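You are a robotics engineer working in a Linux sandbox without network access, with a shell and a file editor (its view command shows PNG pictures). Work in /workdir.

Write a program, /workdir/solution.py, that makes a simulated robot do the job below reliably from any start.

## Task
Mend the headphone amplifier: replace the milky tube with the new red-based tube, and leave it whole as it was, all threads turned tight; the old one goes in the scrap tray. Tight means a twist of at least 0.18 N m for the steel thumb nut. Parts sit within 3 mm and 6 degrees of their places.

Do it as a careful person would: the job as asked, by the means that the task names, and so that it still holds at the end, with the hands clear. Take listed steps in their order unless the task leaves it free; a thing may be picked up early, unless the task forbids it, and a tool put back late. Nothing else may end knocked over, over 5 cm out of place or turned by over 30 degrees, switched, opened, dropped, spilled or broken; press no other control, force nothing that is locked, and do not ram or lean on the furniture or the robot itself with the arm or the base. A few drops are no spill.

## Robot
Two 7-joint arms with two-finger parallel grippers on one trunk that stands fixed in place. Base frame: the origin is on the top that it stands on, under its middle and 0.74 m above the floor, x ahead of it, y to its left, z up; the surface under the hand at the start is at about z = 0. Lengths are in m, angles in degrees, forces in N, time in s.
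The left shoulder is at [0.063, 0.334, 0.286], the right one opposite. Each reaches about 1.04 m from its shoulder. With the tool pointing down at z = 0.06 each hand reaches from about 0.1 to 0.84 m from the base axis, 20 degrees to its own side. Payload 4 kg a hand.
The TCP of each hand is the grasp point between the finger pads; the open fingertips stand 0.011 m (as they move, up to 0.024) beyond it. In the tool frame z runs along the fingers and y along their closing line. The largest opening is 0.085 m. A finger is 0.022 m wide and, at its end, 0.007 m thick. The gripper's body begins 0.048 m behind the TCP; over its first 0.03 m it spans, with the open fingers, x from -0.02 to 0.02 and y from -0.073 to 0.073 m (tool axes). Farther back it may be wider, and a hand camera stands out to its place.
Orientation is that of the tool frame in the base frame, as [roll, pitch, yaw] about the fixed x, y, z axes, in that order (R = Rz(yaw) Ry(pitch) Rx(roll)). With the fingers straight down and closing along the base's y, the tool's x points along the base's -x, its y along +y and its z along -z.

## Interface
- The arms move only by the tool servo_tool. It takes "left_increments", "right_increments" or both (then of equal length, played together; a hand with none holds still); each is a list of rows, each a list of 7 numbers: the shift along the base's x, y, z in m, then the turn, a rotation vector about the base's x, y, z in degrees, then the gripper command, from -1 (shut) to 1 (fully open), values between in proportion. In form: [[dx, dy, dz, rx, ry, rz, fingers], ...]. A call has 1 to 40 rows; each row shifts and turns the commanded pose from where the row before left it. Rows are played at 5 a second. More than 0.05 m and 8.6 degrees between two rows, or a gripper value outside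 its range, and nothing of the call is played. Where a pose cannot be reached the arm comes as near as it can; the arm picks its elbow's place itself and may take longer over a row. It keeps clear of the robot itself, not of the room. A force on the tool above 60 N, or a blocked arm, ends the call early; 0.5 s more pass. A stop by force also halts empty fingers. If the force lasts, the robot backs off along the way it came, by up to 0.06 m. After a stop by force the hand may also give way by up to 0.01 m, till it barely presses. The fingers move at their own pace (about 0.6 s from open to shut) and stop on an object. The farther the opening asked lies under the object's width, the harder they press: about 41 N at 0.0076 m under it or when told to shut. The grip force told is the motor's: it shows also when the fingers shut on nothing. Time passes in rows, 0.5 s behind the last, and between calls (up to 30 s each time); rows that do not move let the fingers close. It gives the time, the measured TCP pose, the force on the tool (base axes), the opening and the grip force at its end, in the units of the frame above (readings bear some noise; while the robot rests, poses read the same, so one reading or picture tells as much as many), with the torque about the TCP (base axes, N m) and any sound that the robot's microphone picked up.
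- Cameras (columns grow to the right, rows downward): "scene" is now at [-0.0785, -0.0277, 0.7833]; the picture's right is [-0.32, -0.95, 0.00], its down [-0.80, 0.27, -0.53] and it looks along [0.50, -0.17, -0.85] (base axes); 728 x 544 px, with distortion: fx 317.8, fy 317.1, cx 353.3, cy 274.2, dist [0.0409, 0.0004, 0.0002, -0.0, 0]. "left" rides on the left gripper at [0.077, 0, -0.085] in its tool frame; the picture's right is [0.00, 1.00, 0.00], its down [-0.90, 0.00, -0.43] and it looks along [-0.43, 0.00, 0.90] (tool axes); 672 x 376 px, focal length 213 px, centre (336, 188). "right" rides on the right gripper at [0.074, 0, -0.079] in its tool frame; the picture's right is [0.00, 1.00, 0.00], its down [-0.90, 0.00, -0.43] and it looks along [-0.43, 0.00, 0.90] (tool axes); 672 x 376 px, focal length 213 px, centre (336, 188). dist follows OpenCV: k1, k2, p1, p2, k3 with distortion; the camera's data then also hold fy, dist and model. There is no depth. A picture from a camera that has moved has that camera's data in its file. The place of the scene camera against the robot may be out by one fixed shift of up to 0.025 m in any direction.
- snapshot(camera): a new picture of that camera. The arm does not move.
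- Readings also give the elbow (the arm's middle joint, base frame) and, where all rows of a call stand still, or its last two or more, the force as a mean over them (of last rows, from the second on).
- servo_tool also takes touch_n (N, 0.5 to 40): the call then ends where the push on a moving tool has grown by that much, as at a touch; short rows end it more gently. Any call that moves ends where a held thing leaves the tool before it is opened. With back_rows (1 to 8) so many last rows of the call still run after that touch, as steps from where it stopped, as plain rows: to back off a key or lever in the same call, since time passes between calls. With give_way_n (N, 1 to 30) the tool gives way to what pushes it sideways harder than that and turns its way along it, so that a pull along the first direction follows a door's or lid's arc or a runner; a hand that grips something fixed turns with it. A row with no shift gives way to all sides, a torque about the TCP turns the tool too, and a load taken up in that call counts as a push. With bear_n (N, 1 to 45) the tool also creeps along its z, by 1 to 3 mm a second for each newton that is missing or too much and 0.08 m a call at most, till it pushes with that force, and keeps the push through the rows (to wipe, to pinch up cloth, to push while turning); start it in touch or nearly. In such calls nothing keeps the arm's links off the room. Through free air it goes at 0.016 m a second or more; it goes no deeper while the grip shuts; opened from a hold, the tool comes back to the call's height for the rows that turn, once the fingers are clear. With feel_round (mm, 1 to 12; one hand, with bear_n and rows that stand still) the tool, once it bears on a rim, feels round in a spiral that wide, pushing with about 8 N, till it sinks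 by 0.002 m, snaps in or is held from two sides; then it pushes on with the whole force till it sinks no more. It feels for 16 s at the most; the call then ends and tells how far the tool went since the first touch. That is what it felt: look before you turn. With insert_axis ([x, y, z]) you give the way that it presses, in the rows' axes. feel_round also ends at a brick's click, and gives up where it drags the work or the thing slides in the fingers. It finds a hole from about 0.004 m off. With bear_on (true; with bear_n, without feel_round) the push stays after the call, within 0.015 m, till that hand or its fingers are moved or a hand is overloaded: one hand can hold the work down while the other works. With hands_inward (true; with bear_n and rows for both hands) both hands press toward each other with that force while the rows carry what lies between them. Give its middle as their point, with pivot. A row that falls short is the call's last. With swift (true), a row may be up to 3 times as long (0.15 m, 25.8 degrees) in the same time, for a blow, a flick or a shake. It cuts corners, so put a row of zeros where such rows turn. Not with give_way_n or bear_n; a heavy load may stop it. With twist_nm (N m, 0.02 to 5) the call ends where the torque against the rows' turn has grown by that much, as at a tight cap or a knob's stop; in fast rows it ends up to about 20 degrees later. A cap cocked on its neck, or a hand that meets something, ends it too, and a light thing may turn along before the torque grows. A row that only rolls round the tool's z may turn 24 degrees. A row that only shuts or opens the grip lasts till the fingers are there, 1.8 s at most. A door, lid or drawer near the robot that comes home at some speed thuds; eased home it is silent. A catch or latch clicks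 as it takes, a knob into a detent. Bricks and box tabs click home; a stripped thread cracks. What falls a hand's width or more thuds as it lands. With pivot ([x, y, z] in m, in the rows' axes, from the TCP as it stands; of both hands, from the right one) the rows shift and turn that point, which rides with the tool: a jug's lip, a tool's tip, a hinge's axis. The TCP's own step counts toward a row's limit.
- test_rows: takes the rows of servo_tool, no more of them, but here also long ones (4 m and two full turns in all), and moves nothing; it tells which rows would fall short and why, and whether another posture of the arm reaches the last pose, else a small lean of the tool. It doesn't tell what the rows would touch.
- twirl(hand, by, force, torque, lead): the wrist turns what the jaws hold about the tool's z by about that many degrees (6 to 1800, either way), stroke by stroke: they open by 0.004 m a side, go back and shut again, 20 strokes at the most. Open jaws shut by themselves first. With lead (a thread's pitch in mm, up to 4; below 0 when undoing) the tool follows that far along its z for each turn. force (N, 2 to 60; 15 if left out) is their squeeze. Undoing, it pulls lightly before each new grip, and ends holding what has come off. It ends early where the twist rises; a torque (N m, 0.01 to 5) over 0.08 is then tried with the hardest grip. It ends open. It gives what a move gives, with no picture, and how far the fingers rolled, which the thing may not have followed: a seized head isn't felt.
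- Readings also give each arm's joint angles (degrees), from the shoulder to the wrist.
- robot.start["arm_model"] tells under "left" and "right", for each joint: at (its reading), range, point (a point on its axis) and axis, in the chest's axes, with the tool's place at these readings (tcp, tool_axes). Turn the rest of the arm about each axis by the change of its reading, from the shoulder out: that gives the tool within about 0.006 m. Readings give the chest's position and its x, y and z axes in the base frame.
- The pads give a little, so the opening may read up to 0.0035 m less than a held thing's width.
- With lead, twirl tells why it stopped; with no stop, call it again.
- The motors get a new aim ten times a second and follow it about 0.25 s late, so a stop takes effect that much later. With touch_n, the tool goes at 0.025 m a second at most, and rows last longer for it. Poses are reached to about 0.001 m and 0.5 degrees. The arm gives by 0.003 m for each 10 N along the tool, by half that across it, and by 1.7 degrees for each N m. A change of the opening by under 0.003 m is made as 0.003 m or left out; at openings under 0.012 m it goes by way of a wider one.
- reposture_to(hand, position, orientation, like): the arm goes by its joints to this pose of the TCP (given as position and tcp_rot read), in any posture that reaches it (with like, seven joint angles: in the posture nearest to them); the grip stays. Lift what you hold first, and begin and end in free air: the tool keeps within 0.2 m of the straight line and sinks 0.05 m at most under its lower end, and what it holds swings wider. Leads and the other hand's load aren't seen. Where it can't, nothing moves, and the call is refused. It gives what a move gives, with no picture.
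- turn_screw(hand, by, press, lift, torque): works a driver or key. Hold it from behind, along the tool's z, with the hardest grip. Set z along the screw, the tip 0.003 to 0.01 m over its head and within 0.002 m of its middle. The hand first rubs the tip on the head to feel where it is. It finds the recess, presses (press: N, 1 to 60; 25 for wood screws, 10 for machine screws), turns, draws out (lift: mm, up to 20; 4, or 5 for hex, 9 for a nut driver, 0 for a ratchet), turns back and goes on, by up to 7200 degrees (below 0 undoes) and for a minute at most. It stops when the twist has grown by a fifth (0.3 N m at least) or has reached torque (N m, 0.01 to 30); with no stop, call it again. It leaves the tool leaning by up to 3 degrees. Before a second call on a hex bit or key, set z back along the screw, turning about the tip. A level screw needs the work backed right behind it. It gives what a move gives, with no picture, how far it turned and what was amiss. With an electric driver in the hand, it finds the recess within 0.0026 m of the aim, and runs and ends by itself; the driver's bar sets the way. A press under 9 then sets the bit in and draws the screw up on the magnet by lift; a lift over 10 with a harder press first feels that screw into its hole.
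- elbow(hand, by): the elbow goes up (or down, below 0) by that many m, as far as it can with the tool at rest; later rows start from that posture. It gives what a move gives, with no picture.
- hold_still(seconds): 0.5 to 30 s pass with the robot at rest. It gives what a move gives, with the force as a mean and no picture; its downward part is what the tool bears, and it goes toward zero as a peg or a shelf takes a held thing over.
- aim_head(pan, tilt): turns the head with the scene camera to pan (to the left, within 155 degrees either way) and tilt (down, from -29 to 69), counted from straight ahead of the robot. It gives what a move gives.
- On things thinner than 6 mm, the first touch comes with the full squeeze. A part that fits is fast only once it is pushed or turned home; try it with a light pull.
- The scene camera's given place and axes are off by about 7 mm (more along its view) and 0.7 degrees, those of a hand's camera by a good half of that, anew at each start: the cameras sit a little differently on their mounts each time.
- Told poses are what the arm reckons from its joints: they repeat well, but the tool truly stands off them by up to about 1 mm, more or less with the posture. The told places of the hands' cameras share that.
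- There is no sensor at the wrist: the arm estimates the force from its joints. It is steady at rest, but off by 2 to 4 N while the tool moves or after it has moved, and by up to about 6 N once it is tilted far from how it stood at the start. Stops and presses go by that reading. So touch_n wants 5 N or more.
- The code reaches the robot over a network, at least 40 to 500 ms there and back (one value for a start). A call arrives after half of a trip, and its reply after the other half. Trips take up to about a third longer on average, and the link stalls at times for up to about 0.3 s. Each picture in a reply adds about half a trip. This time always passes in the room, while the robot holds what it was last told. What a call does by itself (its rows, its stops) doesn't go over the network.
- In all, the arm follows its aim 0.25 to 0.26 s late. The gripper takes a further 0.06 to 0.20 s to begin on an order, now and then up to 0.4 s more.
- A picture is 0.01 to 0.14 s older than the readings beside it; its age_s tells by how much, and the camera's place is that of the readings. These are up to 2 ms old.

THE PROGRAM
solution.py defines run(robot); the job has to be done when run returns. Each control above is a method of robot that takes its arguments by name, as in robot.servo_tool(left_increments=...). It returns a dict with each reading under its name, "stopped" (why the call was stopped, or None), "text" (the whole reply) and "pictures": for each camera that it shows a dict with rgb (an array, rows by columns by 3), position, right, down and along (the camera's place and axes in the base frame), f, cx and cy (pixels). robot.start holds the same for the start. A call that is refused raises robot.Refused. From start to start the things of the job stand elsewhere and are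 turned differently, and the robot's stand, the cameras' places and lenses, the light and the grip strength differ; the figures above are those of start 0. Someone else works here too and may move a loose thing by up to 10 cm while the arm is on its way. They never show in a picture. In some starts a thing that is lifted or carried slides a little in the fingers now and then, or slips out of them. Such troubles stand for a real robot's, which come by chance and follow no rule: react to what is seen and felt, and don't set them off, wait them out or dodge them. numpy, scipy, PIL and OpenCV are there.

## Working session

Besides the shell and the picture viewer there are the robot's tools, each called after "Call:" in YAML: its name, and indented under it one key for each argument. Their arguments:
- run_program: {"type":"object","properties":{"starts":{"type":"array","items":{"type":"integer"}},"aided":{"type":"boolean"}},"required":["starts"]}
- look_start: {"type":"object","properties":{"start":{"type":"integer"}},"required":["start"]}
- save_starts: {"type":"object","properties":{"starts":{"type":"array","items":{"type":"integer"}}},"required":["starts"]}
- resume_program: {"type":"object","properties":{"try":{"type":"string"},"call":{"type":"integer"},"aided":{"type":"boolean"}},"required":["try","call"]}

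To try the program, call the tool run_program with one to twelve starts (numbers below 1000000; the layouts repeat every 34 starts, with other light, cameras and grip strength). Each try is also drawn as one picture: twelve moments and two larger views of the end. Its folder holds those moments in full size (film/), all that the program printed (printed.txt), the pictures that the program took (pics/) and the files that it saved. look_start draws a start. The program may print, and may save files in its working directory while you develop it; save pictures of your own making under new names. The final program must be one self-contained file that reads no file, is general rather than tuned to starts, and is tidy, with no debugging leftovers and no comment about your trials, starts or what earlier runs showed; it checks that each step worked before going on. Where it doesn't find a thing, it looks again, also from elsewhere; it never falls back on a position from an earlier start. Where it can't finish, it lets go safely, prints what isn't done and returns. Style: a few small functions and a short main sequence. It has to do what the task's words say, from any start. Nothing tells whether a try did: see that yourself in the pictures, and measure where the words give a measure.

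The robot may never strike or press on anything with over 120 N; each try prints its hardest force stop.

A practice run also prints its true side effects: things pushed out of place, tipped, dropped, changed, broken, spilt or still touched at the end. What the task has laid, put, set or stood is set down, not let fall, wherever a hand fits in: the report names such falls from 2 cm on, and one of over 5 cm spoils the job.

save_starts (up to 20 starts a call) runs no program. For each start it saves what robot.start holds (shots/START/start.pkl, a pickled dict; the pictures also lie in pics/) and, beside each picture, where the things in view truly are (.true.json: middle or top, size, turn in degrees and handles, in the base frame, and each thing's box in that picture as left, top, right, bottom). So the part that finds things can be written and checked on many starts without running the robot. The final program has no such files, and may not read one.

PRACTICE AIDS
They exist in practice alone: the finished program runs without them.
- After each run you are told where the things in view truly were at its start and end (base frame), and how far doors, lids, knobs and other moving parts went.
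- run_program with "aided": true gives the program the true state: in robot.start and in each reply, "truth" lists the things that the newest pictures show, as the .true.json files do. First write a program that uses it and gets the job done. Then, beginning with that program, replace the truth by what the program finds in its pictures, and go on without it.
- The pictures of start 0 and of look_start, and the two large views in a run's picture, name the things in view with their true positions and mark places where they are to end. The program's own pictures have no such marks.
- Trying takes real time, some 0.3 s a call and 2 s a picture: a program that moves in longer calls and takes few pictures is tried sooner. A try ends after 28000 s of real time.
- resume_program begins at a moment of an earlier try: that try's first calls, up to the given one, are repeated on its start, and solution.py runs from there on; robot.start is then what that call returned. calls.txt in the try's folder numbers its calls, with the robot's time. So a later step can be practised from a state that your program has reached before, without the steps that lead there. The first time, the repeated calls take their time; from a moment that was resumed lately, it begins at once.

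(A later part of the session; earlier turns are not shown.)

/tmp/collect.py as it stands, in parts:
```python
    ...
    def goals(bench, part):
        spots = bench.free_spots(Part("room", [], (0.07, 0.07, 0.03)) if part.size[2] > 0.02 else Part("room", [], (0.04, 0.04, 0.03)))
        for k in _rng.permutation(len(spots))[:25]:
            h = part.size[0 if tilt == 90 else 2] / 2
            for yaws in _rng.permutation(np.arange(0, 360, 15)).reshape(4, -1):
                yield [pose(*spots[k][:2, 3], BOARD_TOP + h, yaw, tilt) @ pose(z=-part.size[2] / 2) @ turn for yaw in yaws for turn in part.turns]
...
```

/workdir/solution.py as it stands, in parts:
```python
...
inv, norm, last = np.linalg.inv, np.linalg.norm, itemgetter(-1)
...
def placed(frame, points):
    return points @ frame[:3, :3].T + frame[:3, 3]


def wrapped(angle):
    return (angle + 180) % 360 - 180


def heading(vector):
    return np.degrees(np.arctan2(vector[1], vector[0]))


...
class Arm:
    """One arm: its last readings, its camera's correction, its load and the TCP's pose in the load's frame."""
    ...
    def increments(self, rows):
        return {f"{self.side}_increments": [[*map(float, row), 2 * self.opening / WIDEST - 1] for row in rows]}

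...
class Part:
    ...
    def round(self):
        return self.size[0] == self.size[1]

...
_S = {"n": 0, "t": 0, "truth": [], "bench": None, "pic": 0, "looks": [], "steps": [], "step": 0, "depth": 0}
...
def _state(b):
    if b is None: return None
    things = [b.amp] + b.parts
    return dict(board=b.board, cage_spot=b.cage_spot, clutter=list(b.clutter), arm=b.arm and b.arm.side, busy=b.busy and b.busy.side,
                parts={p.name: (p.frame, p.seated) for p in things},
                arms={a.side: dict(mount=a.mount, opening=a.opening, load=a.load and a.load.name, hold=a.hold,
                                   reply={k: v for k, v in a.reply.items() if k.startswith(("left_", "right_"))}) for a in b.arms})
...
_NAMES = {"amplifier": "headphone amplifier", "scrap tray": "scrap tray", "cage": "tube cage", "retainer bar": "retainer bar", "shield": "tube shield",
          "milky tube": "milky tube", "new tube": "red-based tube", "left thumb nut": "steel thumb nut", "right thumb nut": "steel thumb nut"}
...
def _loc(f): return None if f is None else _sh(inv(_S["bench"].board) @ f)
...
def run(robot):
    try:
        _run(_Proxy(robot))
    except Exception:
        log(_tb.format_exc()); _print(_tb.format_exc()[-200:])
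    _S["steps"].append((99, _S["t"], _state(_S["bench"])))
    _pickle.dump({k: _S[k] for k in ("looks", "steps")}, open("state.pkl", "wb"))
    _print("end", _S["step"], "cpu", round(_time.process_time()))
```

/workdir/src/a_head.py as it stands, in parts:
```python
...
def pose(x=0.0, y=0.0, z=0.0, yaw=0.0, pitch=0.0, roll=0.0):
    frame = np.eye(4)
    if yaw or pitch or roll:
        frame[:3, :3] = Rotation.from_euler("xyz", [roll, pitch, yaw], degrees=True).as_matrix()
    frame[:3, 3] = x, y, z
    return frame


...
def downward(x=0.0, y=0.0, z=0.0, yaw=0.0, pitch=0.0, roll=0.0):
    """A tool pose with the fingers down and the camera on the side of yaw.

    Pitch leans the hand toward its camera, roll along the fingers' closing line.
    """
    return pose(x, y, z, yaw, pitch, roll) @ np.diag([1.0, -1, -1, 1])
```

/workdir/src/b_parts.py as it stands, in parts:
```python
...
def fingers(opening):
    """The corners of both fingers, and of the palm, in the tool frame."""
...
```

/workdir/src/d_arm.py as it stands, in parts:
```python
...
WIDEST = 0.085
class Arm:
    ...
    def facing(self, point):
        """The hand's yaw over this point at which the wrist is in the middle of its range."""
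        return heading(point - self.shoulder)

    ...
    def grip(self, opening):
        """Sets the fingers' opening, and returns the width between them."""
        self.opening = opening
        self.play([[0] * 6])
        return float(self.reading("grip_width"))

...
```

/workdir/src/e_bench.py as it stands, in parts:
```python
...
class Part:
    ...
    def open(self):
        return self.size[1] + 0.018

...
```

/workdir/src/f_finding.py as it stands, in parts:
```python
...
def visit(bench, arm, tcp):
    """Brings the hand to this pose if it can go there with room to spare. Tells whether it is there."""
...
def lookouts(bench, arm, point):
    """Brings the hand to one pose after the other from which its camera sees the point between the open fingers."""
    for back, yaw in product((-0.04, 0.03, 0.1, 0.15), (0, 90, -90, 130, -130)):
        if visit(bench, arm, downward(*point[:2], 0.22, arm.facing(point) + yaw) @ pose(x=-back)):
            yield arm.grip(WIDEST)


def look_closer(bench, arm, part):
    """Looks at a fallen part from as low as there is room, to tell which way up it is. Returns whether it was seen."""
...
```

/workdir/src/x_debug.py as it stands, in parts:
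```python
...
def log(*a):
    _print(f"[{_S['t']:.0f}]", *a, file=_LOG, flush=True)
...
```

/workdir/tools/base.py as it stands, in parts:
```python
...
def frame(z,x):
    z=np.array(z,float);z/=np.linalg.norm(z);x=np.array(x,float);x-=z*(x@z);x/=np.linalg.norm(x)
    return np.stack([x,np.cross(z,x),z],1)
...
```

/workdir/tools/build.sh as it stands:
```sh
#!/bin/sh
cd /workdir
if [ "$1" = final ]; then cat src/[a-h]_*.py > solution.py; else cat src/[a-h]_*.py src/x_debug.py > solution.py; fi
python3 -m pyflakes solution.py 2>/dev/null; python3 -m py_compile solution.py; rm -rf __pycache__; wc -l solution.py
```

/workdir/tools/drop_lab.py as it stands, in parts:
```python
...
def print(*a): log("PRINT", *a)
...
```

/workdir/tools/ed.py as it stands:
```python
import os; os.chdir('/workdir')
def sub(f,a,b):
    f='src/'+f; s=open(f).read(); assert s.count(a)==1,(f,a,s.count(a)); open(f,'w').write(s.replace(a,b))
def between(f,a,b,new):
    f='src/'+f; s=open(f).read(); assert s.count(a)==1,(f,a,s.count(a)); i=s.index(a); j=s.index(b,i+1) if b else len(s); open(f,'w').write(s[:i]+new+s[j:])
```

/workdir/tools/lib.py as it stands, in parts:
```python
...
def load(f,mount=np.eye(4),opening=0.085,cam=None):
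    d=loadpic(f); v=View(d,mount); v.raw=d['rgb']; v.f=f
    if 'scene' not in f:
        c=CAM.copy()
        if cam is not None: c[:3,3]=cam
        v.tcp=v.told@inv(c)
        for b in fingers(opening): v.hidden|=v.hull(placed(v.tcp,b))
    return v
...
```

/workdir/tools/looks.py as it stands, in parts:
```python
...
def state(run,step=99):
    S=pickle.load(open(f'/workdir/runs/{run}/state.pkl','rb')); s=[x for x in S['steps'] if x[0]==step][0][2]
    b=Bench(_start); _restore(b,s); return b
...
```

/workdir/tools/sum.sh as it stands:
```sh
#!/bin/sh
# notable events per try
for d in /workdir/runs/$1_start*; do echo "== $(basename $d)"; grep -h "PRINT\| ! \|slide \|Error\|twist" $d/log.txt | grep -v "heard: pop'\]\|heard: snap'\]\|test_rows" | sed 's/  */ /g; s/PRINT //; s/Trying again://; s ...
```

```bash
cd /workdir && for d in runs/048* runs/053* runs/054*; do grep -h "LAB dropped\|LAB failed\|LAB recovered" $d/log.txt | sed 's/^\[[0-9]*\] LAB //; s/  */ /g; s/thumb //; s/\. / /g' | awk -v d=$(basename $d) '/^dropped/{if(l)print l; l=d" "$0; next} /^recovered/{l=l" OK"; next} {l=l" FAIL"} END{print l}' ; done | sed 's/dropped //; s/_start/_/' | grep -v " -> 0 .*OK" | cut -c1-80 | paste - - | head -50; grep -c "" /dev/null; for d in runs/048* runs/053* runs/054*; do grep -h "LAB dropped" $d/log.txt; done | grep -c "nut.* -> 0 "
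```

```text
048_0 right nut 28 -> 90 [125 5 23.] OK	048_0 shield 127 -> 90 [-159 65 29.] OK
048_0 shield 125 -> 90 [-162 69 29.] OK	048_0 shield 101 -> 82 [-129 32 45.] FAIL
048_1 left nut 16 -> 180 [-183 77 18.] FAIL	048_1 shield 100 -> 45 [-51 24 139.] FAIL
048_10 right nut 40 -> 180 [190 20 18.] FAIL	048_10 left nut 35 -> 90 [-54 36 72.] FAIL
048_10 shield 111 -> 90 [148 74 29.] OK	048_11 left nut 27 -> 90 [-140 35 23.] FAIL
048_11 right nut 23 -> 90 [ 995 -253 -727.] FAIL	048_11 shield 132 -> 90 [-162 70 29.] FAIL
048_12 left nut 40 -> 180 [-137 29 18.] FAIL	048_12 right nut 37 -> 180 [139 -1 18.] FAIL
048_12 shield 113 -> 90 [-232 14 33.] OK	048_12 shield 89 -> 72 [-130 49 40.] FAIL
048_2 left nut 49 -> 90 [-29 35 72.] FAIL	048_2 right nut 42 -> 90 [377 106 13.] FAIL
048_2 shield 148 -> 52 [111 59 118.] FAIL	048_3 left nut 48 -> 90 [-138 41 23.] FAIL
048_3 right nut 17 -> 25 [212 2 20.] OK FAIL	048_3 shield 147 -> 90 [-163 343 19.] FAIL
048_4 left nut 44 -> 90 [-131 51 23.] FAIL	048_4 right nut 20 -> 180 [196 56 18.] OK
048_4 right nut 17 -> 180 [364 108 8.] FAIL	048_4 shield 95 -> 53 [-54 24 140.] FAIL
053_0 left nut 29 -> 23 [-147 23 19.] seen as 0 OK	053_0 right nut 92 -> 180 [198 60 18.] seen as 180 OK
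053_0 right nut 49 -> 180 [208 18 18.] seen as 180 OK	053_0 shield 122 -> 90 [-167 131 29.] seen as 90 FAIL
053_1 left nut 17 -> 0 [-96 37 67.] seen as 180 FAIL	053_1 shield 120 -> 90 [-237 1 33.] seen as 90 FAIL
053_2 left nut 252 -> 180 [171 41 18.] seen as 180 OK	053_2 right nut 57 -> 180 [221 42 18.] seen as 180 OK
053_2 right nut 109 -> 180 [135 15 18.] seen as 180 FAIL	053_2 left nut 181 -> 180 [164 35 18.] seen as 180 OK
053_2 left nut 185 -> 180 [134 103 18.] seen as 180 OK	053_3 left nut 51 -> 90 [-124 58 23.] seen as 90 OK
053_3 right nut 18 -> 90 [181 233 13.] seen as 90 FAIL	053_3 left nut 52 -> 90 [-142 -26 23.] seen as 90 OK FAIL
053_3 shield 102 -> 90 [-230 -33 33.] seen as 90 FAIL	 FAIL FAIL
053_5 shield 62 -> 90 [-15 32 77.] seen as 90 FAIL	 FAIL FAIL
053_6 shield 61 -> 90 [ 162 -235 19.] seen as 90 FAIL	053_7 left nut 54 -> 90 [-142 -22 23.] seen as 90 OK
053_7 right nut 27 -> 143 [215 1 24.] seen as 180 FAIL	053_7 shield 101 -> 90 [-162 66 29.] seen as 90 FAIL
 FAIL FAIL	053_9 shield 77 -> 90 [ -3 -204 19.] seen as 90 FAIL
054_15 right nut 78 -> 90 [51 42 72.] seen as 0 OK	054_15 left nut 228 -> 180 [170 134 18.] seen as 180 FAIL FAIL
 FAIL	054_16 right nut 74 -> 180 [151 -3 18.] seen as 180 OK
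054_16 right nut 74 -> 90 [ -38 -179 13.] seen as 90 FAIL	054_16 shield 143 -> 90 [-190 72 29.] seen as 90 OK
054_16 shield 135 -> 90 [-173 69 29.] seen as 90 OK	054_19 left nut 122 -> 180 [-170 100 18.] seen as 180 OK
054_19 shield 140 -> 90 [-160 66 29.] seen as 90 FAIL	 FAIL
054_5 shield 138 -> 90 [-181 157 29.] seen as 90 FAIL	054_6 left nut 234 -> 180 [-235 165 18.] seen as 180 OK
054_6 right nut 86 -> 180 [168 -1 18.] seen as 180 OK	054_6 right nut 78 -> 90 [ 153 -101 13.] seen as 90 FAIL
054_6 shield 213 -> 90 [-353 -165 18.] seen as 90 OK	054_6 shield 210 -> 90 [-554 211 19.] seen as 90 FAIL
054_8 right nut 83 -> 180 [153 27 18.] seen as 180 OK FAIL	054_8 right nut 122 -> 180 [326 -4 8.] seen as 180 OK
054_8 shield 153 -> 90 [-150 157 29.] seen as 90 FAIL	
0
24
```

```bash
cd /workdir && cat > /tmp/e.py <<'E'
exec(open('/workdir/tools/ed.py').read())
between('f_finding.py','def lookouts(','def look_closer(','''def lookouts(bench, arm, point):
    """Brings the hand to one pose after the other from which its camera sees the point between the open fingers."""
    for back, yaw in product((-0.04, 0.03, 0.1, 0.15), (0, 90, -90, 130, -130)):
        tcp = downward(*point[:2], 0.22, arm.facing(point) + yaw) @ pose(x=-back)
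        if visit(bench, arm, tcp):
            arm.grip(WIDEST)
            yield tcp


''')
E
python3 /tmp/e.py; rm src/x_collect.py; grep -l Traceback runs/0[45]*/log.txt; tools/build.sh
```

```text
runs/041_start4/log.txt
runs/042_start4/log.txt
runs/044_start27/log.txt
runs/054_start15/log.txt
1466 solution.py
```

Call:
run_program:
  starts: [84,85,86,87,88,89,90,91,92,93,94,95]
  aided: true

```text
start 84: the program ran to its end; ended at 1080 s after 560 calls; force stops 0; side effects: none; picture: runs/057_start84/film.png
truly, at the start (base frame, m): tube shield middle [0.183, -0.1, 0.097], turned -90.0 degrees; tube cage middle [0.183, -0.1, 0.105], turned -90.0 degrees; red-based tube middle [0.169, -0.298, 0.024], turned 6.0 degrees; steel thumb nut middle [0.183, -0.028, 0.158], turned -90.0 degrees; steel thumb nut middle [0.183, -0.172, 0.158], turned -90.0 degrees; scrap top [0.175, 0.118, 0.014], turned -90.0 degrees; amp leaflet middle [0.525, -0.576, 0.133], turned -92.0 degrees; yellow band t-shirt middle [0.273, -0.665, 0.035], its own corners (two of the hem, then the upper outer ends) [[0.193, -0.659, 0.002], [0.272, -0.639, 0.001], [0.291, -0.763, 0.001], [0.213, -0.592, 0.003]], the middle of its top edge [0.366, -0.717, 0.002], 18% lying open
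truly, at the end (base frame, m): tube shield middle [0.184, -0.1, 0.097], turned -91.0 degrees; tube cage middle [0.185, -0.1, 0.105], turned -90.0 degrees; steel thumb nut middle [0.185, -0.028, 0.158], turned -93.0 degrees; steel thumb nut middle [0.184, -0.171, 0.158], turned 82.0 degrees; milky tube middle [0.163, 0.121, 0.028], turned -29.0 degrees; scrap top [0.176, 0.118, 0.014], turned -90.0 degrees; yellow band t-shirt middle [0.273, -0.665, 0.035], its own corners (two of the hem, then the upper outer ends) [[0.193, -0.659, 0.002], [0.272, -0.639, 0.001], [0.291, -0.763, 0.001], [0.213, -0.592, 0.003]], the middle of its top edge [0.366, -0.717, 0.002], 18% lying open; blue patch plug middle [0.02, 0.607, 0.006], turned 0.0 degrees; small brown tray middle [0.098, -0.768, 0.009], turned -90.0 degrees; orange patch lead middle [0.07, 0.563, 0.003]; blue patch plug middle [-0.02, 0.607, 0.006], turned 0.0 degrees; blue patch lead middle [0.0, 0.507, 0.003]; orange patch plug middle [0.05, 0.463, 0.006], turned 0.0 degrees; orange cloth middle [0.31, 0.534, 0.018], its own corners [[0.297, 0.542, 0.001], [0.24, 0.448, 0.002], [0.333, 0.529, 0.003], [0.354, 0.663, -0.001]], 29% lying open; white patch lead middle [-0.07, 0.562, 0.003]; white patch plug middle [-0.05, 0.463, 0.006], turned 0.0 degrees
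the cage is not where it was
end 18 cpu 97

start 85: the program ran to its end; ended at 1200 s after 549 calls; force stops 0; side effects: none; picture: runs/057_start85/film.png
truly, at the start (base frame, m): tube shield middle [0.183, -0.1, 0.097], turned -90.0 degrees; tube cage middle [0.183, -0.1, 0.105], turned -90.0 degrees; red-based tube middle [0.042, -0.167, 0.014], turned -23.0 degrees; steel thumb nut middle [0.183, -0.028, 0.158], turned -90.0 degrees; steel thumb nut middle [0.183, -0.172, 0.158], turned -90.0 degrees; scrap top [0.175, 0.118, 0.014], turned -90.0 degrees; blue tape carton middle [0.565, 0.16, 0.009], turned -93.0 degrees; amp leaflet middle [0.529, -0.483, 0.133], turned -93.0 degrees; headphone amplifier middle [0.215, -0.1, 0.085], turned -90.0 degrees; black project board middle [0.26, -0.1, 0.011], turned -90.0 degrees; red tape carton middle [0.57, 0.32, 0.009], turned -86.0 degrees
truly, at the end (base frame, m): tube shield middle [0.182, -0.1, 0.097], turned -90.0 degrees; tube cage middle [0.181, -0.101, 0.105], turned -90.0 degrees; steel thumb nut middle [0.181, -0.029, 0.158], turned -96.0 degrees; steel thumb nut middle [0.182, -0.173, 0.158], turned -98.0 degrees; milky tube middle [0.184, 0.119, 0.028], turned 123.0 degrees; scrap top [0.175, 0.118, 0.014], turned -90.0 degrees; yellow band t-shirt middle [0.273, -0.665, 0.035], its own corners (two of the hem, then the upper outer ends) [[0.193, -0.659, 0.002], [0.272, -0.639, 0.001], [0.291, -0.763, 0.001], [0.213, -0.592, 0.003]], the middle of its top edge [0.366, -0.717, 0.002], 18% lying open; small brown tray middle [0.098, -0.768, 0.009], turned -90.0 degrees; blue patch plug middle [0.02, 0.607, 0.006], turned 0.0 degrees; orange patch lead middle [0.07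, 0.563, 0.003]; blue patch plug middle [-0.02, 0.607, 0.006], turned 0.0 degrees; blue patch lead middle [0.0, 0.507, 0.003]; orange patch plug middle [0.05, 0.463, 0.006], turned 0.0 degrees; orange cloth middle [0.31, 0.534, 0.018], its own corners [[0.297, 0.542, 0.001], [0.24, 0.448, 0.002], [0.333, 0.529, 0.003], [0.354, 0.663, -0.001]], 29% lying open; white patch lead middle [-0.07, 0.562, 0.003]; white patch plug middle [-0.05, 0.463, 0.006], turned 0.0 degrees
end 18 cpu 60

start 86: the program ran to its end; ended at 1114 s after 580 calls; force stops 0; side effects: none; picture: runs/057_start86/film.png
truly, at the start (base frame, m): tube shield middle [0.183, -0.1, 0.097], turned -90.0 degrees; tube cage middle [0.183, -0.1, 0.105], turned -90.0 degrees; red-based tube middle [0.129, -0.488, 0.014], turned -117.0 degrees; steel thumb nut middle [0.183, -0.028, 0.158], turned -90.0 degrees; steel thumb nut middle [0.183, -0.172, 0.158], turned -90.0 degrees; scrap top [0.175, 0.118, 0.014], turned -90.0 degrees; headphone amplifier middle [0.215, -0.1, 0.085], turned -90.0 degrees; black project board middle [0.26, -0.1, 0.011], turned -90.0 degrees; blue tape carton middle [0.565, 0.16, 0.009], turned -93.0 degrees
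truly, at the end (base frame, m): tube shield middle [0.182, -0.098, 0.097], turned -98.0 degrees; tube cage middle [0.183, -0.096, 0.105], turned -91.0 degrees; steel thumb nut middle [0.185, -0.025, 0.158], turned -95.0 degrees; steel thumb nut middle [0.181, -0.169, 0.158], turned 81.0 degrees; milky tube middle [0.17, 0.113, 0.028], turned -11.0 degrees; scrap top [0.175, 0.118, 0.014], turned -90.0 degrees; yellow band t-shirt middle [0.273, -0.665, 0.035], its own corners (two of the hem, then the upper outer ends) [[0.193, -0.659, 0.002], [0.272, -0.639, 0.001], [0.291, -0.763, 0.001], [0.213, -0.592, 0.003]], the middle of its top edge [0.366, -0.717, 0.002], 18% lying open; small brown tray middle [0.098, -0.768, 0.009], turned -90.0 degrees; blue patch plug middle [0.02, 0.607, 0.006], turned 0.0 degrees; orange patch lead middle [0.07, 0.563, 0.003]; blue patch plug middle [-0.02, 0.607, 0.006], turned 0.0 degrees; blue patch lead middle [0.0, 0.507, 0.003]; orange patch plug middle [0.05, 0.463, 0.006], turned 0.0 degrees; orange cloth middle [0.31, 0.534, 0.018], its own corners [[0.297, 0.542, 0.001], [0.24, 0.448, 0.002], [0.333, 0.529, 0.003], [0.354, 0.663, -0.001]], 29% lying open; white patch lead middle [-0.07, 0.562, 0.003]; white patch plug middle [-0.05, 0.463, 0.006], turned 0.0 degrees
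the cage is not where it was
end 18 cpu 120

start 87: the program ran to its end; ended at 985 s after 563 calls; force stops 0; side effects: none; picture: runs/057_start87/film.png
truly, at the start (base frame, m): tube shield middle [0.366, -0.129, 0.097], turned 135.0 degrees; tube cage middle [0.366, -0.129, 0.105], turned 135.0 degrees; output tube middle [0.395, -0.159, 0.096], turned 135.0 degrees; output tube middle [0.336, -0.1, 0.096], turned 135.0 degrees; red-based tube middle [0.303, 0.068, 0.014], turned 12.0 degrees; steel thumb nut middle [0.417, -0.18, 0.158], turned 135.0 degrees; steel thumb nut middle [0.315, -0.078, 0.158], turned 135.0 degrees; scrap top [0.525, -0.278, 0.014], turned 135.0 degrees; blue tape carton middle [0.279, -0.583, 0.009], turned 132.0 degrees; red tape carton middle [0.389, -0.7, 0.009], turned 139.0 degrees; scrap tray middle [0.525, -0.278, 0.023], turned 135.0 degrees; headphone amplifier middle [0.343, -0.152, 0.085], turned 135.0 degrees; orange cloth middle [0.725, -0.668, 0.018], its own corners [[0.739, -0.664, 0.001], [0.713, -0.557, 0.002], [0.705, -0.68, 0.003], [0.784, -0.79, -0.001]], 29% lying open
truly, at the end (base frame, m): tube cage middle [0.365, -0.129, 0.105], turned 135.0 degrees; red-based tube middle [0.365, -0.129, 0.096], turned -132.0 degrees; steel thumb nut middle [0.416, -0.18, 0.158], turned -57.0 degrees; steel thumb nut middle [0.314, -0.079, 0.158], turned 129.0 degrees; milky tube middle [0.53, -0.268, 0.028], turned 175.0 degrees; scrap top [0.525, -0.278, 0.014], turned 135.0 degrees; blue tape carton middle [0.279, -0.583, 0.009], turned 132.0 degrees; red tape carton middle [0.389, -0.7, 0.009], turned 139.0 degrees
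the left thumb nut is not where it was
end 18 cpu 60

start 88: the program ran to its end; ended at 1048 s after 536 calls; force stops 0; side effects: none; picture: runs/057_start88/film.png
truly, at the start (base frame, m): tube shield middle [0.366, -0.129, 0.097], turned 135.0 degrees; tube cage middle [0.366, -0.129, 0.105], turned 135.0 degrees; output tube middle [0.395, -0.159, 0.096], turned 135.0 degrees; output tube middle [0.336, -0.1, 0.096], turned 135.0 degrees; red-based tube middle [0.24, 0.038, 0.024], turned 144.0 degrees; steel thumb nut middle [0.416, -0.18, 0.158], turned 135.0 degrees; steel thumb nut middle [0.315, -0.078, 0.158], turned 135.0 degrees; scrap top [0.525, -0.278, 0.014], turned 135.0 degrees; headphone amplifier middle [0.343, -0.152, 0.085], turned 135.0 degrees
truly, at the end (base frame, m): tube cage middle [0.366, -0.127, 0.105], turned 136.0 degrees; red-based tube middle [0.365, -0.127, 0.096], turned -34.0 degrees; steel thumb nut middle [0.417, -0.177, 0.158], turned -61.0 degrees; steel thumb nut middle [0.314, -0.077, 0.158], turned 132.0 degrees; milky tube middle [0.518, -0.27, 0.028], turned 9.0 degrees; scrap top [0.526, -0.277, 0.014], turned 135.0 degrees; blue tape carton middle [0.279, -0.583, 0.009], turned 132.0 degrees; red tape carton middle [0.389, -0.7, 0.009], turned 139.0 degrees
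end 18 cpu 52

start 89: the program ran to its end; ended at 1038 s after 540 calls; force stops 0; side effects: none; picture: runs/057_start89/film.png
truly, at the start (base frame, m): tube shield middle [0.233, 0.25, 0.097], turned -90.0 degrees; tube cage middle [0.233, 0.25, 0.105], turned -90.0 degrees; output tube middle [0.233, 0.292, 0.096], turned -90.0 degrees; output tube middle [0.233, 0.208, 0.096], turned -90.0 degrees; red-based tube middle [0.14, 0.017, 0.014], turned 91.0 degrees; steel thumb nut middle [0.233, 0.322, 0.158], turned -90.0 degrees; steel thumb nut middle [0.233, 0.178, 0.158], turned -90.0 degrees; scrap top [0.225, 0.468, 0.014], turned -90.0 degrees; headphone amplifier middle [0.265, 0.25, 0.085], turned -90.0 degrees; amp leaflet middle [0.578, -0.111, 0.133], turned -86.0 degrees; black project board middle [0.31, 0.25, 0.011], turned -90.0 degrees; scrap tray middle [0.225, 0.468, 0.023], turned -90.0 degrees
truly, at the end (base frame, m): tube shield middle [0.229, 0.252, 0.097], turned -91.0 degrees; retainer bar middle [0.229, 0.253, 0.142], turned -91.0 degrees; tube cage middle [0.229, 0.253, 0.105], turned -91.0 degrees; output tube middle [0.228, 0.21, 0.096], turned -91.0 degrees; steel thumb nut middle [0.231, 0.324, 0.158], turned -97.0 degrees; steel thumb nut middle [0.228, 0.18, 0.158], turned 52.0 degrees; milky tube middle [0.229, 0.454, 0.028], turned 81.0 degrees; scrap top [0.225, 0.469, 0.014], turned -90.0 degrees; orange patch plug middle [0.1, 0.813, 0.006], turned 0.0 degrees; orange patch plug middle [0.14, 0.813, 0.006], turned 0.0 degrees; white patch plug middle [0.0, 0.813, 0.006], turned 0.0 degrees; scrap tray middle [0.225, 0.469, 0.023], turned -90.0 degrees; blue patch lead middle [0.05, 0.857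, 0.003]; purple patch lead middle [0.19, 0.858, 0.003]; white patch plug middle [-0.04, 0.813, 0.006], turned 0.0 degrees; small brown tray middle [0.148, -0.418, 0.009], turned -90.0 degrees
end 18 cpu 57

start 90: the program ran to its end; ended at 1094 s after 572 calls; force stops 0; side effects: none; picture: runs/057_start90/film.png
truly, at the start (base frame, m): tube shield middle [0.183, -0.1, 0.097], turned -90.0 degrees; tube cage middle [0.183, -0.1, 0.105], turned -90.0 degrees; output tube middle [0.183, -0.058, 0.096], turned -90.0 degrees; output tube middle [0.183, -0.142, 0.096], turned -90.0 degrees; red-based tube middle [0.081, -0.186, 0.014], turned 83.0 degrees; steel thumb nut middle [0.183, -0.028, 0.158], turned -90.0 degrees; steel thumb nut middle [0.183, -0.172, 0.158], turned -90.0 degrees; scrap top [0.175, 0.118, 0.014], turned -90.0 degrees; amp leaflet middle [0.529, -0.43, 0.133], turned -95.0 degrees; yellow band t-shirt middle [0.273, -0.665, 0.035], its own corners (two of the hem, then the upper outer ends) [[0.193, -0.659, 0.002], [0.272, -0.639, 0.001], [0.291, -0.763, 0.001], [0.213, -0.592, 0.003]], the middle of its top edge [0.366, -0.717, 0.002], 18% lying open
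truly, at the end (base frame, m): tube shield middle [0.182, -0.099, 0.097], turned -90.0 degrees; tube cage middle [0.183, -0.099, 0.105], turned -91.0 degrees; output tube middle [0.183, -0.057, 0.096], turned -90.0 degrees; steel thumb nut middle [0.183, -0.027, 0.158], turned 95.0 degrees; steel thumb nut middle [0.183, -0.171, 0.158], turned 82.0 degrees; milky tube middle [0.175, 0.115, 0.028], turned -8.0 degrees; scrap top [0.176, 0.118, 0.014], turned -90.0 degrees; yellow band t-shirt middle [0.273, -0.665, 0.035], its own corners (two of the hem, then the upper outer ends) [[0.193, -0.659, 0.002], [0.272, -0.639, 0.001], [0.291, -0.763, 0.001], [0.213, -0.592, 0.003]], the middle of its top edge [0.366, -0.717, 0.002], 18% lying open; blue patch plug middle [0.02, 0.607, 0.006], turned 0.0 degrees; small brown tray middle [0.098, -0.768, 0.009], turned -90.0 degrees; orange patch lead middle [0.07, 0.563, 0.003]; blue patch plug middle [-0.02, 0.607, 0.006], turned 0.0 degrees; blue patch lead middle [0.0, 0.507, 0.003]; orange patch plug middle [0.05, 0.463, 0.006], turned 0.0 degrees; orange cloth middle [0.31, 0.534, 0.018], its own corners [[0.297, 0.542, 0.001], [0.24, 0.448, 0.002], [0.333, 0.529, 0.003], [0.354, 0.663, -0.001]], 29% lying open; white patch lead middle [-0.07, 0.562, 0.003]
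the left thumb nut is not where it was
end 18 cpu 77

start 91: the program ran to its end; ended at 1045 s after 564 calls; force stops 0; side effects: none; picture: runs/057_start91/film.png
truly, at the start (base frame, m): tube shield middle [0.183, -0.1, 0.097], turned -90.0 degrees; tube cage middle [0.183, -0.1, 0.105], turned -90.0 degrees; red-based tube middle [0.234, -0.263, 0.024], turned 13.0 degrees; steel thumb nut middle [0.183, -0.028, 0.158], turned -90.0 degrees; steel thumb nut middle [0.183, -0.172, 0.158], turned -90.0 degrees; scrap top [0.175, 0.118, 0.014], turned -90.0 degrees; blue tape carton middle [0.565, 0.16, 0.009], turned -93.0 degrees; headphone amplifier middle [0.215, -0.1, 0.085], turned -90.0 degrees; black project board middle [0.26, -0.1, 0.011], turned -90.0 degrees
truly, at the end (base frame, m): tube shield middle [0.181, -0.098, 0.097], turned -90.0 degrees; tube cage middle [0.181, -0.098, 0.105], turned -90.0 degrees; steel thumb nut middle [0.182, -0.026, 0.158], turned -127.0 degrees; steel thumb nut middle [0.182, -0.17, 0.158], turned 54.0 degrees; milky tube middle [0.158, 0.115, 0.028], turned -30.0 degrees; scrap top [0.175, 0.118, 0.014], turned -90.0 degrees; yellow band t-shirt middle [0.273, -0.665, 0.035], its own corners (two of the hem, then the upper outer ends) [[0.193, -0.659, 0.002], [0.272, -0.639, 0.001], [0.291, -0.763, 0.001], [0.213, -0.592, 0.003]], the middle of its top edge [0.366, -0.717, 0.002], 18% lying open; purple patch plug middle [0.16, 0.607, 0.006], turned 0.0 degrees; blue patch plug middle [0.02, 0.607, 0.006], turned 0.0 degrees; small brown tray middle [0.098, -0.768, 0.009], turned -90.0 degrees; orange patch lead middle [0.07, 0.563, 0.003]; blue patch plug middle [-0.02, 0.607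, 0.006], turned 0.0 degrees; blue patch lead middle [0.0, 0.507, 0.003]; orange patch plug middle [0.05, 0.463, 0.006], turned 0.0 degrees; orange cloth middle [0.31, 0.534, 0.018], its own corners [[0.297, 0.542, 0.001], [0.24, 0.448, 0.002], [0.333, 0.529, 0.003], [0.354, 0.663, -0.001]], 29% lying open; white patch lead middle [-0.07, 0.562, 0.003]
end 18 cpu 56

start 92: the program ran to its end; ended at 1184 s after 576 calls; force stops 0; side effects: none; picture: runs/057_start92/film.png
truly, at the start (base frame, m): tube shield middle [0.183, -0.1, 0.097], turned -90.0 degrees; tube cage middle [0.183, -0.1, 0.105], turned -90.0 degrees; output tube middle [0.183, -0.058, 0.096], turned -90.0 degrees; red-based tube middle [0.141, -0.248, 0.024], turned -157.0 degrees; steel thumb nut middle [0.183, -0.028, 0.158], turned -90.0 degrees; steel thumb nut middle [0.183, -0.172, 0.158], turned -90.0 degrees; scrap top [0.175, 0.118, 0.014], turned -90.0 degrees; amp leaflet middle [0.509, -0.506, 0.133], turned -90.0 degrees; blue tape carton middle [0.565, 0.16, 0.009], turned -93.0 degrees; headphone amplifier middle [0.215, -0.1, 0.085], turned -90.0 degrees; red tape carton middle [0.57, 0.32, 0.009], turned -86.0 degrees; black project board middle [0.26, -0.1, 0.011], turned -90.0 degrees
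truly, at the end (base frame, m): tube shield middle [0.186, -0.098, 0.097], turned -92.0 degrees; tube cage middle [0.187, -0.098, 0.105], turned -91.0 degrees; output tube middle [0.187, -0.056, 0.096], turned -91.0 degrees; steel thumb nut middle [0.188, -0.026, 0.158], turned -96.0 degrees; steel thumb nut middle [0.185, -0.17, 0.158], turned 82.0 degrees; milky tube middle [0.176, 0.117, 0.028], turned 16.0 degrees; scrap top [0.176, 0.117, 0.014], turned -90.0 degrees; yellow band t-shirt middle [0.273, -0.665, 0.035], its own corners (two of the hem, then the upper outer ends) [[0.193, -0.659, 0.002], [0.272, -0.639, 0.001], [0.291, -0.763, 0.001], [0.213, -0.592, 0.003]], the middle of its top edge [0.366, -0.717, 0.002], 18% lying open; small brown tray middle [0.098, -0.768, 0.009], turned -90.0 degrees; blue patch plug middle [0.02, 0.607, 0.006], turned 0.0 degrees; orange patch lead middle [0.07, 0.563, 0.003]; blue patch plug middle [-0.02, 0.607, 0.006], turned 0.0 degrees; blue patch lead middle [0.0, 0.507, 0.003]; orange patch plug middle [0.05, 0.463, 0.006], turned 0.0 degrees; orange cloth middle [0.31, 0.534, 0.018], its own corners [[0.297, 0.542, 0.001], [0.24, 0.448, 0.002], [0.333, 0.529, 0.003], [0.354, 0.663, -0.001]], 29% lying open; white patch lead middle [-0.07, 0.562, 0.003]
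end 18 cpu 90

start 93: the program ran to its end; ended at 1274 s after 599 calls; force stops 0; side effects: none; picture: runs/057_start93/film.png
truly, at the start (base frame, m): tube shield middle [0.366, -0.129, 0.097], turned 135.0 degrees; tube cage middle [0.366, -0.129, 0.105], turned 135.0 degrees; output tube middle [0.395, -0.159, 0.096], turned 135.0 degrees; red-based tube middle [0.309, 0.055, 0.014], turned -173.0 degrees; steel thumb nut middle [0.416, -0.18, 0.158], turned 135.0 degrees; steel thumb nut middle [0.315, -0.078, 0.158], turned 135.0 degrees; scrap top [0.525, -0.278, 0.014], turned 135.0 degrees; headphone amplifier middle [0.343, -0.152, 0.085], turned 135.0 degrees; scrap tray middle [0.525, -0.278, 0.023], turned 135.0 degrees; black project board middle [0.311, -0.184, 0.011], turned 135.0 degrees
truly, at the end (base frame, m): tube cage middle [0.364, -0.13, 0.105], turned 134.0 degrees; red-based tube middle [0.365, -0.131, 0.096], turned 112.0 degrees; steel thumb nut middle [0.415, -0.182, 0.158], turned -98.0 degrees; steel thumb nut middle [0.314, -0.079, 0.158], turned 138.0 degrees; milky tube middle [0.535, -0.272, 0.028], turned -164.0 degrees; scrap top [0.525, -0.278, 0.014], turned 135.0 degrees; blue tape carton middle [0.279, -0.583, 0.009], turned 132.0 degrees; red tape carton middle [0.389, -0.7, 0.009], turned 139.0 degrees
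end 18 cpu 82

start 94: the program ran to its end; ended at 1063 s after 590 calls; force stops 0; side effects: none; picture: runs/057_start94/film.png
truly, at the start (base frame, m): tube shield middle [0.183, -0.1, 0.097], turned -90.0 degrees; tube cage middle [0.183, -0.1, 0.105], turned -90.0 degrees; red-based tube middle [0.173, -0.459, 0.014], turned 95.0 degrees; steel thumb nut middle [0.183, -0.028, 0.158], turned -90.0 degrees; steel thumb nut middle [0.183, -0.172, 0.158], turned -90.0 degrees; scrap top [0.175, 0.118, 0.014], turned -90.0 degrees; headphone amplifier middle [0.215, -0.1, 0.085], turned -90.0 degrees; black project board middle [0.26, -0.1, 0.011], turned -90.0 degrees; amp leaflet middle [0.527, -0.574, 0.133], turned -92.0 degrees; blue tape carton middle [0.565, 0.16, 0.009], turned -93.0 degrees
truly, at the end (base frame, m): tube shield middle [0.18, -0.098, 0.097], turned -90.0 degrees; tube cage middle [0.18, -0.098, 0.105], turned -91.0 degrees; steel thumb nut middle [0.181, -0.026, 0.158], turned -94.0 degrees; steel thumb nut middle [0.18, -0.17, 0.158], turned 81.0 degrees; milky tube middle [0.17, 0.118, 0.028], turned -24.0 degrees; scrap top [0.175, 0.119, 0.014], turned -90.0 degrees; yellow band t-shirt middle [0.273, -0.665, 0.035], its own corners (two of the hem, then the upper outer ends) [[0.193, -0.659, 0.002], [0.272, -0.639, 0.001], [0.291, -0.763, 0.001], [0.213, -0.592, 0.003]], the middle of its top edge [0.366, -0.717, 0.002], 18% lying open; small brown tray middle [0.098, -0.768, 0.009], turned -90.0 degrees; blue patch plug middle [0.02, 0.607, 0.006], turned 0.0 degrees; orange patch lead middle [0.07, 0.563, 0.003]; blue patch plug middle [-0.02, 0.607, 0.006], turned 0.0 degrees; blue patch lead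 middle [0.0, 0.507, 0.003]; orange cloth middle [0.31, 0.534, 0.018], its own corners [[0.297, 0.542, 0.001], [0.24, 0.448, 0.002], [0.333, 0.529, 0.003], [0.354, 0.663, -0.001]], 29% lying open; white patch lead middle [-0.07, 0.562, 0.003]; white patch plug middle [-0.05, 0.463, 0.006], turned 0.0 degrees
end 18 cpu 106

start 95: the program ran to its end; ended at 1201 s after 590 calls; force stops 0; side effects: none; picture: runs/057_start95/film.png
truly, at the start (base frame, m): tube shield middle [0.183, -0.1, 0.097], turned -90.0 degrees; tube cage middle [0.183, -0.1, 0.105], turned -90.0 degrees; red-based tube middle [0.092, -0.202, 0.014], turned -178.0 degrees; steel thumb nut middle [0.183, -0.028, 0.158], turned -90.0 degrees; steel thumb nut middle [0.183, -0.172, 0.158], turned -90.0 degrees; scrap top [0.175, 0.118, 0.014], turned -90.0 degrees; amp leaflet middle [0.519, -0.486, 0.133], turned -89.0 degrees
truly, at the end (base frame, m): tube shield middle [0.187, -0.099, 0.097], turned -90.0 degrees; tube cage middle [0.187, -0.099, 0.105], turned -90.0 degrees; steel thumb nut middle [0.186, -0.027, 0.158], turned -92.0 degrees; steel thumb nut middle [0.186, -0.171, 0.158], turned 66.0 degrees; milky tube middle [0.17, 0.118, 0.028], turned -25.0 degrees; scrap top [0.176, 0.118, 0.014], turned -90.0 degrees; yellow band t-shirt middle [0.273, -0.665, 0.035], its own corners (two of the hem, then the upper outer ends) [[0.193, -0.659, 0.002], [0.272, -0.639, 0.001], [0.291, -0.763, 0.001], [0.213, -0.592, 0.003]], the middle of its top edge [0.366, -0.717, 0.002], 18% lying open; small brown tray middle [0.098, -0.768, 0.009], turned -90.0 degrees; blue patch plug middle [0.02, 0.607, 0.006], turned 0.0 degrees; orange patch lead middle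 [0.07, 0.563, 0.003]; blue patch plug middle [-0.02, 0.607, 0.006], turned 0.0 degrees; blue patch lead middle [0.0, 0.507, 0.003]; orange patch plug middle [0.05, 0.463, 0.006], turned 0.0 degrees; orange cloth middle [0.31, 0.534, 0.018], its own corners [[0.297, 0.542, 0.001], [0.24, 0.448, 0.002], [0.333, 0.529, 0.003], [0.354, 0.663, -0.001]], 29% lying open; white patch lead middle [-0.07, 0.562, 0.003]; white patch plug middle [-0.05, 0.463, 0.006], turned 0.0 degrees
end 18 cpu 90
```

```bash
cd /workdir; grep -A14 Traceback runs/054_start15/log.txt | tail -6 | cut -c1-160; cat > /tmp/a.py <<'E'
import glob,re,pickle,numpy as np
for d in sorted(glob.glob('/workdir/runs/05[57]_start*')):
    S=pickle.load(open(d+'/state.pkl','rb'))
    if 'Done' not in open(d+'/log.txt').read(): continue
    t14=[s[1] for s in S['steps'] if s[0]==13][0]
    best={}
    for L in S['looks']:
        T={}
        for t in L['truth']:
            if 'centre' in t: T.setdefault(t['name'],[]).append(t)
        if 'headphone amplifier' not in T or L['t']<t14: continue
        a=T['headphone amplifier'][0]; y=np.radians(a['yaw']); R=np.array([[np.cos(y),np.sin(y)],[-np.sin(y),np.cos(y)]])
        for n in ('tube shield','retainer bar','tube cage','red-based tube'):
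            if n in T:
                t=T[n][0]; o=R@(np.array(t['centre'][:2])-a['centre'][:2])+[0,0.032]
                best[n]=f"{n.split()[-1]} {o[0]*1000:.0f},{o[1]*1000:.0f},{t['centre'][2]*1000:.0f} t{t['tilt']}"+(f" y{(t['yaw']-a['yaw']+90)%180-90:.0f}" if n in('retainer bar','tube cage') else '')
    print(d[-11:],' | '.join(best.values()))
E
python3 /tmp/a.py; tools/sum.sh 057 110 8 | grep -v "^$" | grep -v "^t-\?0\|slide" | cut -c1-160
```

```text
                                                       ~~~~~~~~^^^^^^^^^^^^^^^^^^^^^^^^^
  File "solution.py", line 1444, in g
    try: return f(bench, *a, **k)
                ~^^^^^^^^^^^^^^^^
  File "solution.py", line 1286, in transfer
    bring(bench, part, goals)
055_start68 shield 1,0,97 t0 | bar -1,0,142 t0 y-1 | cage -1,-1,105 t0 y-1 | tube -0,-1,96 t0
055_start71 shield 0,-0,97 t0 | bar 1,0,142 t0 y0 | cage 0,-0,105 t0 y0 | tube 0,-0,96 t1
055_start74 shield 1,-1,97 t0 | bar -0,0,142 t0 y0 | cage 1,-1,105 t0 y0 | tube 1,0,96 t0
055_start75 shield 0,1,97 t0 | bar 0,-1,142 t0 y0 | cage -1,-1,105 t0 y0 | tube -1,0,96 t0
055_start76 shield 1,-1,97 t0 | bar -1,-1,142 t0 y0 | cage 1,0,105 t0 y0 | tube 0,-1,96 t0
055_start77 shield -0,-1,97 t0 | bar -0,1,142 t0 y0 | cage -0,0,105 t0 y0 | tube -0,0,96 t0
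055_start79 shield 1,0,97 t0 | bar -0,0,142 t0 y0 | cage -0,0,105 t0 y0 | tube -0,0,96 t1
055_start80 shield 1,0,97 t0 | bar -0,0,142 t0 y0 | cage -0,1,105 t0 y0 | tube -0,0,96 t1
055_start81 shield 1,-1,97 t0 | bar -0,-1,142 t0 y0 | cage -1,-1,105 t0 y0 | tube -0,-1,96 t0
055_start82 shield 2,0,97 t0 | bar -0,-1,142 t0 y-1 | cage 1,1,105 t0 y0 | tube 1,0,96 t0
055_start83 shield -2,1,97 t0 | bar 0,-0,142 t0 y0 | cage -1,0,105 t0 y0 | tube -1,0,96 t1
057_start84 shield 1,-1,97 t0 | bar -0,0,142 t0 y0 | cage 1,0,105 t0 y1 | tube 1,0,96 t0
057_start85 shield -1,0,97 t0 | bar -0,0,142 t0 y0 | cage -1,0,105 t0 y0 | tube -1,0,96 t0
057_start86 shield 1,0,97 t0 | bar -1,0,142 t0 y0 | cage -0,-0,105 t0 y0 | tube 1,0,96 t0
057_start87 shield -1,-1,97 t0 | bar -1,-1,142 t0 y0 | cage -1,-1,105 t0 y0 | tube -1,0,96 t0
057_start88 shield 0,-1,97 t0 | bar 0,-1,142 t0 y0 | cage 1,-1,105 t0 y1 | tube -0,-1,96 t0
057_start89 shield -0,-1,97 t0 | bar -1,-0,142 t0 y0 | cage -1,-0,105 t0 y0 | tube -0,-0,96 t0
057_start90 shield -0,0,97 t0 | bar 1,0,142 t0 y0 | cage -0,1,105 t0 y-1 | tube -0,0,96 t0
057_start91 shield -0,-1,97 t0 | bar 1,0,142 t0 y0 | cage -0,0,105 t0 y0 | tube -0,0,96 t0
057_start92 shield 1,1,97 t0 | bar 1,1,142 t0 y0 | cage 1,1,105 t0 y0 | tube -0,-0,96 t0
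057_start93 shield 1,-1,97 t0 | bar -0,-1,142 t0 y1 | cage 1,1,105 t0 y0 | tube -0,0,96 t0
057_start94 shield -0,0,97 t0 | bar -1,0,142 t0 y0 | cage -0,0,105 t0 y0 | tube -0,0,96 t0
057_start95 shield 1,0,97 t0 | bar -0,1,142 t0 y0 | cage -0,1,105 t0 y0 | tube -0,0,96 t0
== 057_start84
[692]  the cage is not where it was
== 057_start85
== 057_start86
[728]  the cage is not where it was
== 057_start87
[577] ! servo_tool ['the right tool went since the first touch: [0.0019, -0.002, -0.0099]', 'stopped in row 2 
[642]  the left thumb nut is not where it was
== 057_start88
== 057_start89
== 057_start90
[735]  the left thumb nut is not where it was
== 057_start91
== 057_start92
== 057_start93
== 057_start94
== 057_start95
```

```bash
cd /workdir && cat > /tmp/a.py <<'E'
import glob,re,numpy as np
rows=[]
for d in sorted(glob.glob('/workdir/runs/049_start*')+glob.glob('/workdir/runs/05[157]_start*')):
    log=open(d+'/log.txt').read()
    if 'Done' not in log: continue
    F=np.median([float(x) for x in re.findall(r'took \S+ (\S+)',log)[1:]])
    out=[]
    for sec in re.split(r'STEP \d+ tighten',log)[1:]:
        tw=[(float(a),float(b)) for a,b in re.findall(r'twist mean (\S+) top (\S+)',sec)]
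        base=np.mean([t[0] for t in tw[:2]]); z=re.findall(r'let go \w+ thumb nut \S+ \S+ (\S+)',sec)[0]
        out.append(f"n{len(tw)} {tw[-2][1]-base:.2f} {tw[-1][1]-base:.2f} (mean {tw[-1][0]-base:.2f})")
    rows.append((F,d[-11:],out))
for r in sorted(rows)[:16]+sorted(rows)[-3:]: print(*r)
E
python3 /tmp/a.py
```

```text
24.55 049_start54 ['n7 0.43 0.24 (mean 0.17)', 'n4 0.35 0.40 (mean 0.17)']
25.9 049_start61 ['n6 0.36 0.35 (mean 0.17)', 'n5 0.39 0.31 (mean 0.16)']
26.4 049_start60 ['n4 0.40 0.39 (mean 0.20)', 'n4 0.40 0.30 (mean 0.24)']
26.9 055_start68 ['n11 0.27 0.40 (mean 0.21)', 'n7 0.22 0.33 (mean 0.21)']
27.1 057_start90 ['n4 0.31 0.42 (mean 0.27)', 'n4 0.29 0.31 (mean 0.20)']
29.7 051_start65 ['n6 0.30 0.41 (mean 0.24)', 'n4 0.32 0.29 (mean 0.21)']
30.4 049_start56 ['n4 0.38 0.26 (mean 0.18)', 'n4 0.34 0.29 (mean 0.17)']
31.0 049_start42 ['n4 0.34 0.33 (mean 0.15)', 'n7 0.28 0.39 (mean 0.24)']
31.1 057_start95 ['n5 0.26 0.34 (mean 0.22)', 'n6 0.29 0.40 (mean 0.26)']
31.35 051_start70 ['n4 0.35 0.35 (mean 0.21)', 'n4 0.32 0.40 (mean 0.24)']
31.85 051_start73 ['n4 0.41 0.35 (mean 0.25)', 'n5 0.48 0.26 (mean 0.14)']
32.05 051_start62 ['n5 0.43 0.27 (mean 0.09)', 'n5 0.39 0.29 (mean 0.14)']
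32.05 057_start85 ['n4 0.31 0.28 (mean 0.20)', 'n4 0.27 0.28 (mean 0.19)']
33.0 049_start59 ['n4 0.44 0.33 (mean 0.23)', 'n4 0.34 0.29 (mean 0.19)']
33.05 057_start87 ['n5 0.34 0.40 (mean 0.21)', 'n4 0.41 0.30 (mean 0.17)']
33.2 049_start57 ['n4 0.36 0.37 (mean 0.23)', 'n7 0.40 0.47 (mean 0.30)']
40.9 057_start94 ['n4 0.38 0.36 (mean 0.24)', 'n6 0.44 0.37 (mean 0.17)']
41.05 051_start63 ['n4 0.41 0.32 (mean 0.20)', 'n4 0.32 0.30 (mean 0.18)']
43.4 055_start71 ['n4 0.47 0.41 (mean 0.27)', 'n8 0.45 0.40 (mean 0.24)']
```

```bash
cd /workdir && cp -r src old/src_057 && cat > tools/carry_lab.py <<'E'


# ================================================================ opens the fingers once in a carry
_rng = np.random.default_rng()
_L = {"k": None, "done": set(), "names": ("cage", "retainer bar", "milky tube", "new tube")}
_STOP = 14
_bring = bring
def bring(bench, part, goals):
    key = part.name, goals.__name__
    if part.name in _L["names"] and key not in _L["done"] and key != ("new tube", "on_the_mat"):
        _L["k"], _L["key"] = int(_rng.integers(7, 30)), key
    try: _bring(bench, part, goals); _S["noway"] = 0
    except Trouble as e:
        _S["noway"] = _S.get("noway", 0) + 1
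        if _S["noway"] >= 5: raise TypeError("LAB gives up: " + str(e))
        raise
    finally: _L["k"] = None
_find = find
def find(bench, part):
    try: _find(bench, part); _S["nofind"] = 0
    except Trouble as e:
        _S["nofind"] = _S.get("nofind", 0) + 1
        if part.fallen and _S["nofind"] >= 2: raise TypeError("LAB gives up: " + str(e))
        raise
_play = Arm.play
def _lab_play(arm, rows, **options):
    part = arm.load
    if part and not part.seated and not options and _L["k"] is not None:
        if len(rows) > _L["k"]:
            k, _L["k"] = _L["k"], None; _L["done"].add(_L["key"])
            inc = arm.increments(rows[:k + 1] + [[0] * 6] * 2); name = next(iter(inc))
            for row in inc[name][k:]: row[6] = 2 * (part.size[1] + 0.012) / WIDEST - 1
            arm.reply = arm.robot.servo_tool(**inc)
            r = arm.robot.hold_still(seconds=1.5)
            s = arm.robot._r.snapshot(camera=arm.side); _S["looks"].append(dict(camera=arm.side, t=_S["t"], truth=s.get("truth", []), state=_state(_S["bench"]), where=["lab"])); _S["pic"] += 1
            twins = [t.frame[:3, 3] for t in _S["bench"].parts if t.shapes is part.shapes and t is not part]
            ts = [t for t in s.get("truth", []) if t["name"] == _NAMES[part.name] and "centre" in t]
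            log("LAB dropped", *_L["key"], "at", _loc(arm.carried), "->", [((placed(inv(_S["bench"].board), np.array(t["centre"])) * 1000).round(), t["tilt"], round(wrapped(t["yaw"] - heading(_S["bench"].board[:3, 0])))) for t in ts])
            return _play(arm, [[0] * 6] * 4)
        _L["k"] -= len(rows)
    return _play(arm, rows, **options)
Arm.play = _lab_play
def print(*a): log("PRINT", *a)
E
tools/build.sh && cat tools/carry_lab.py >> solution.py && sed -i 's/log(_tb.format_exc()); _print(_tb.format_exc()\[-200:\])/log(_tb.format_exc()); _print(_tb.format_exc()[-70:])/' solution.py && python3 -m pyflakes solution.py
```

```text
1466 solution.py
python3.13: No module named pyflakes
```

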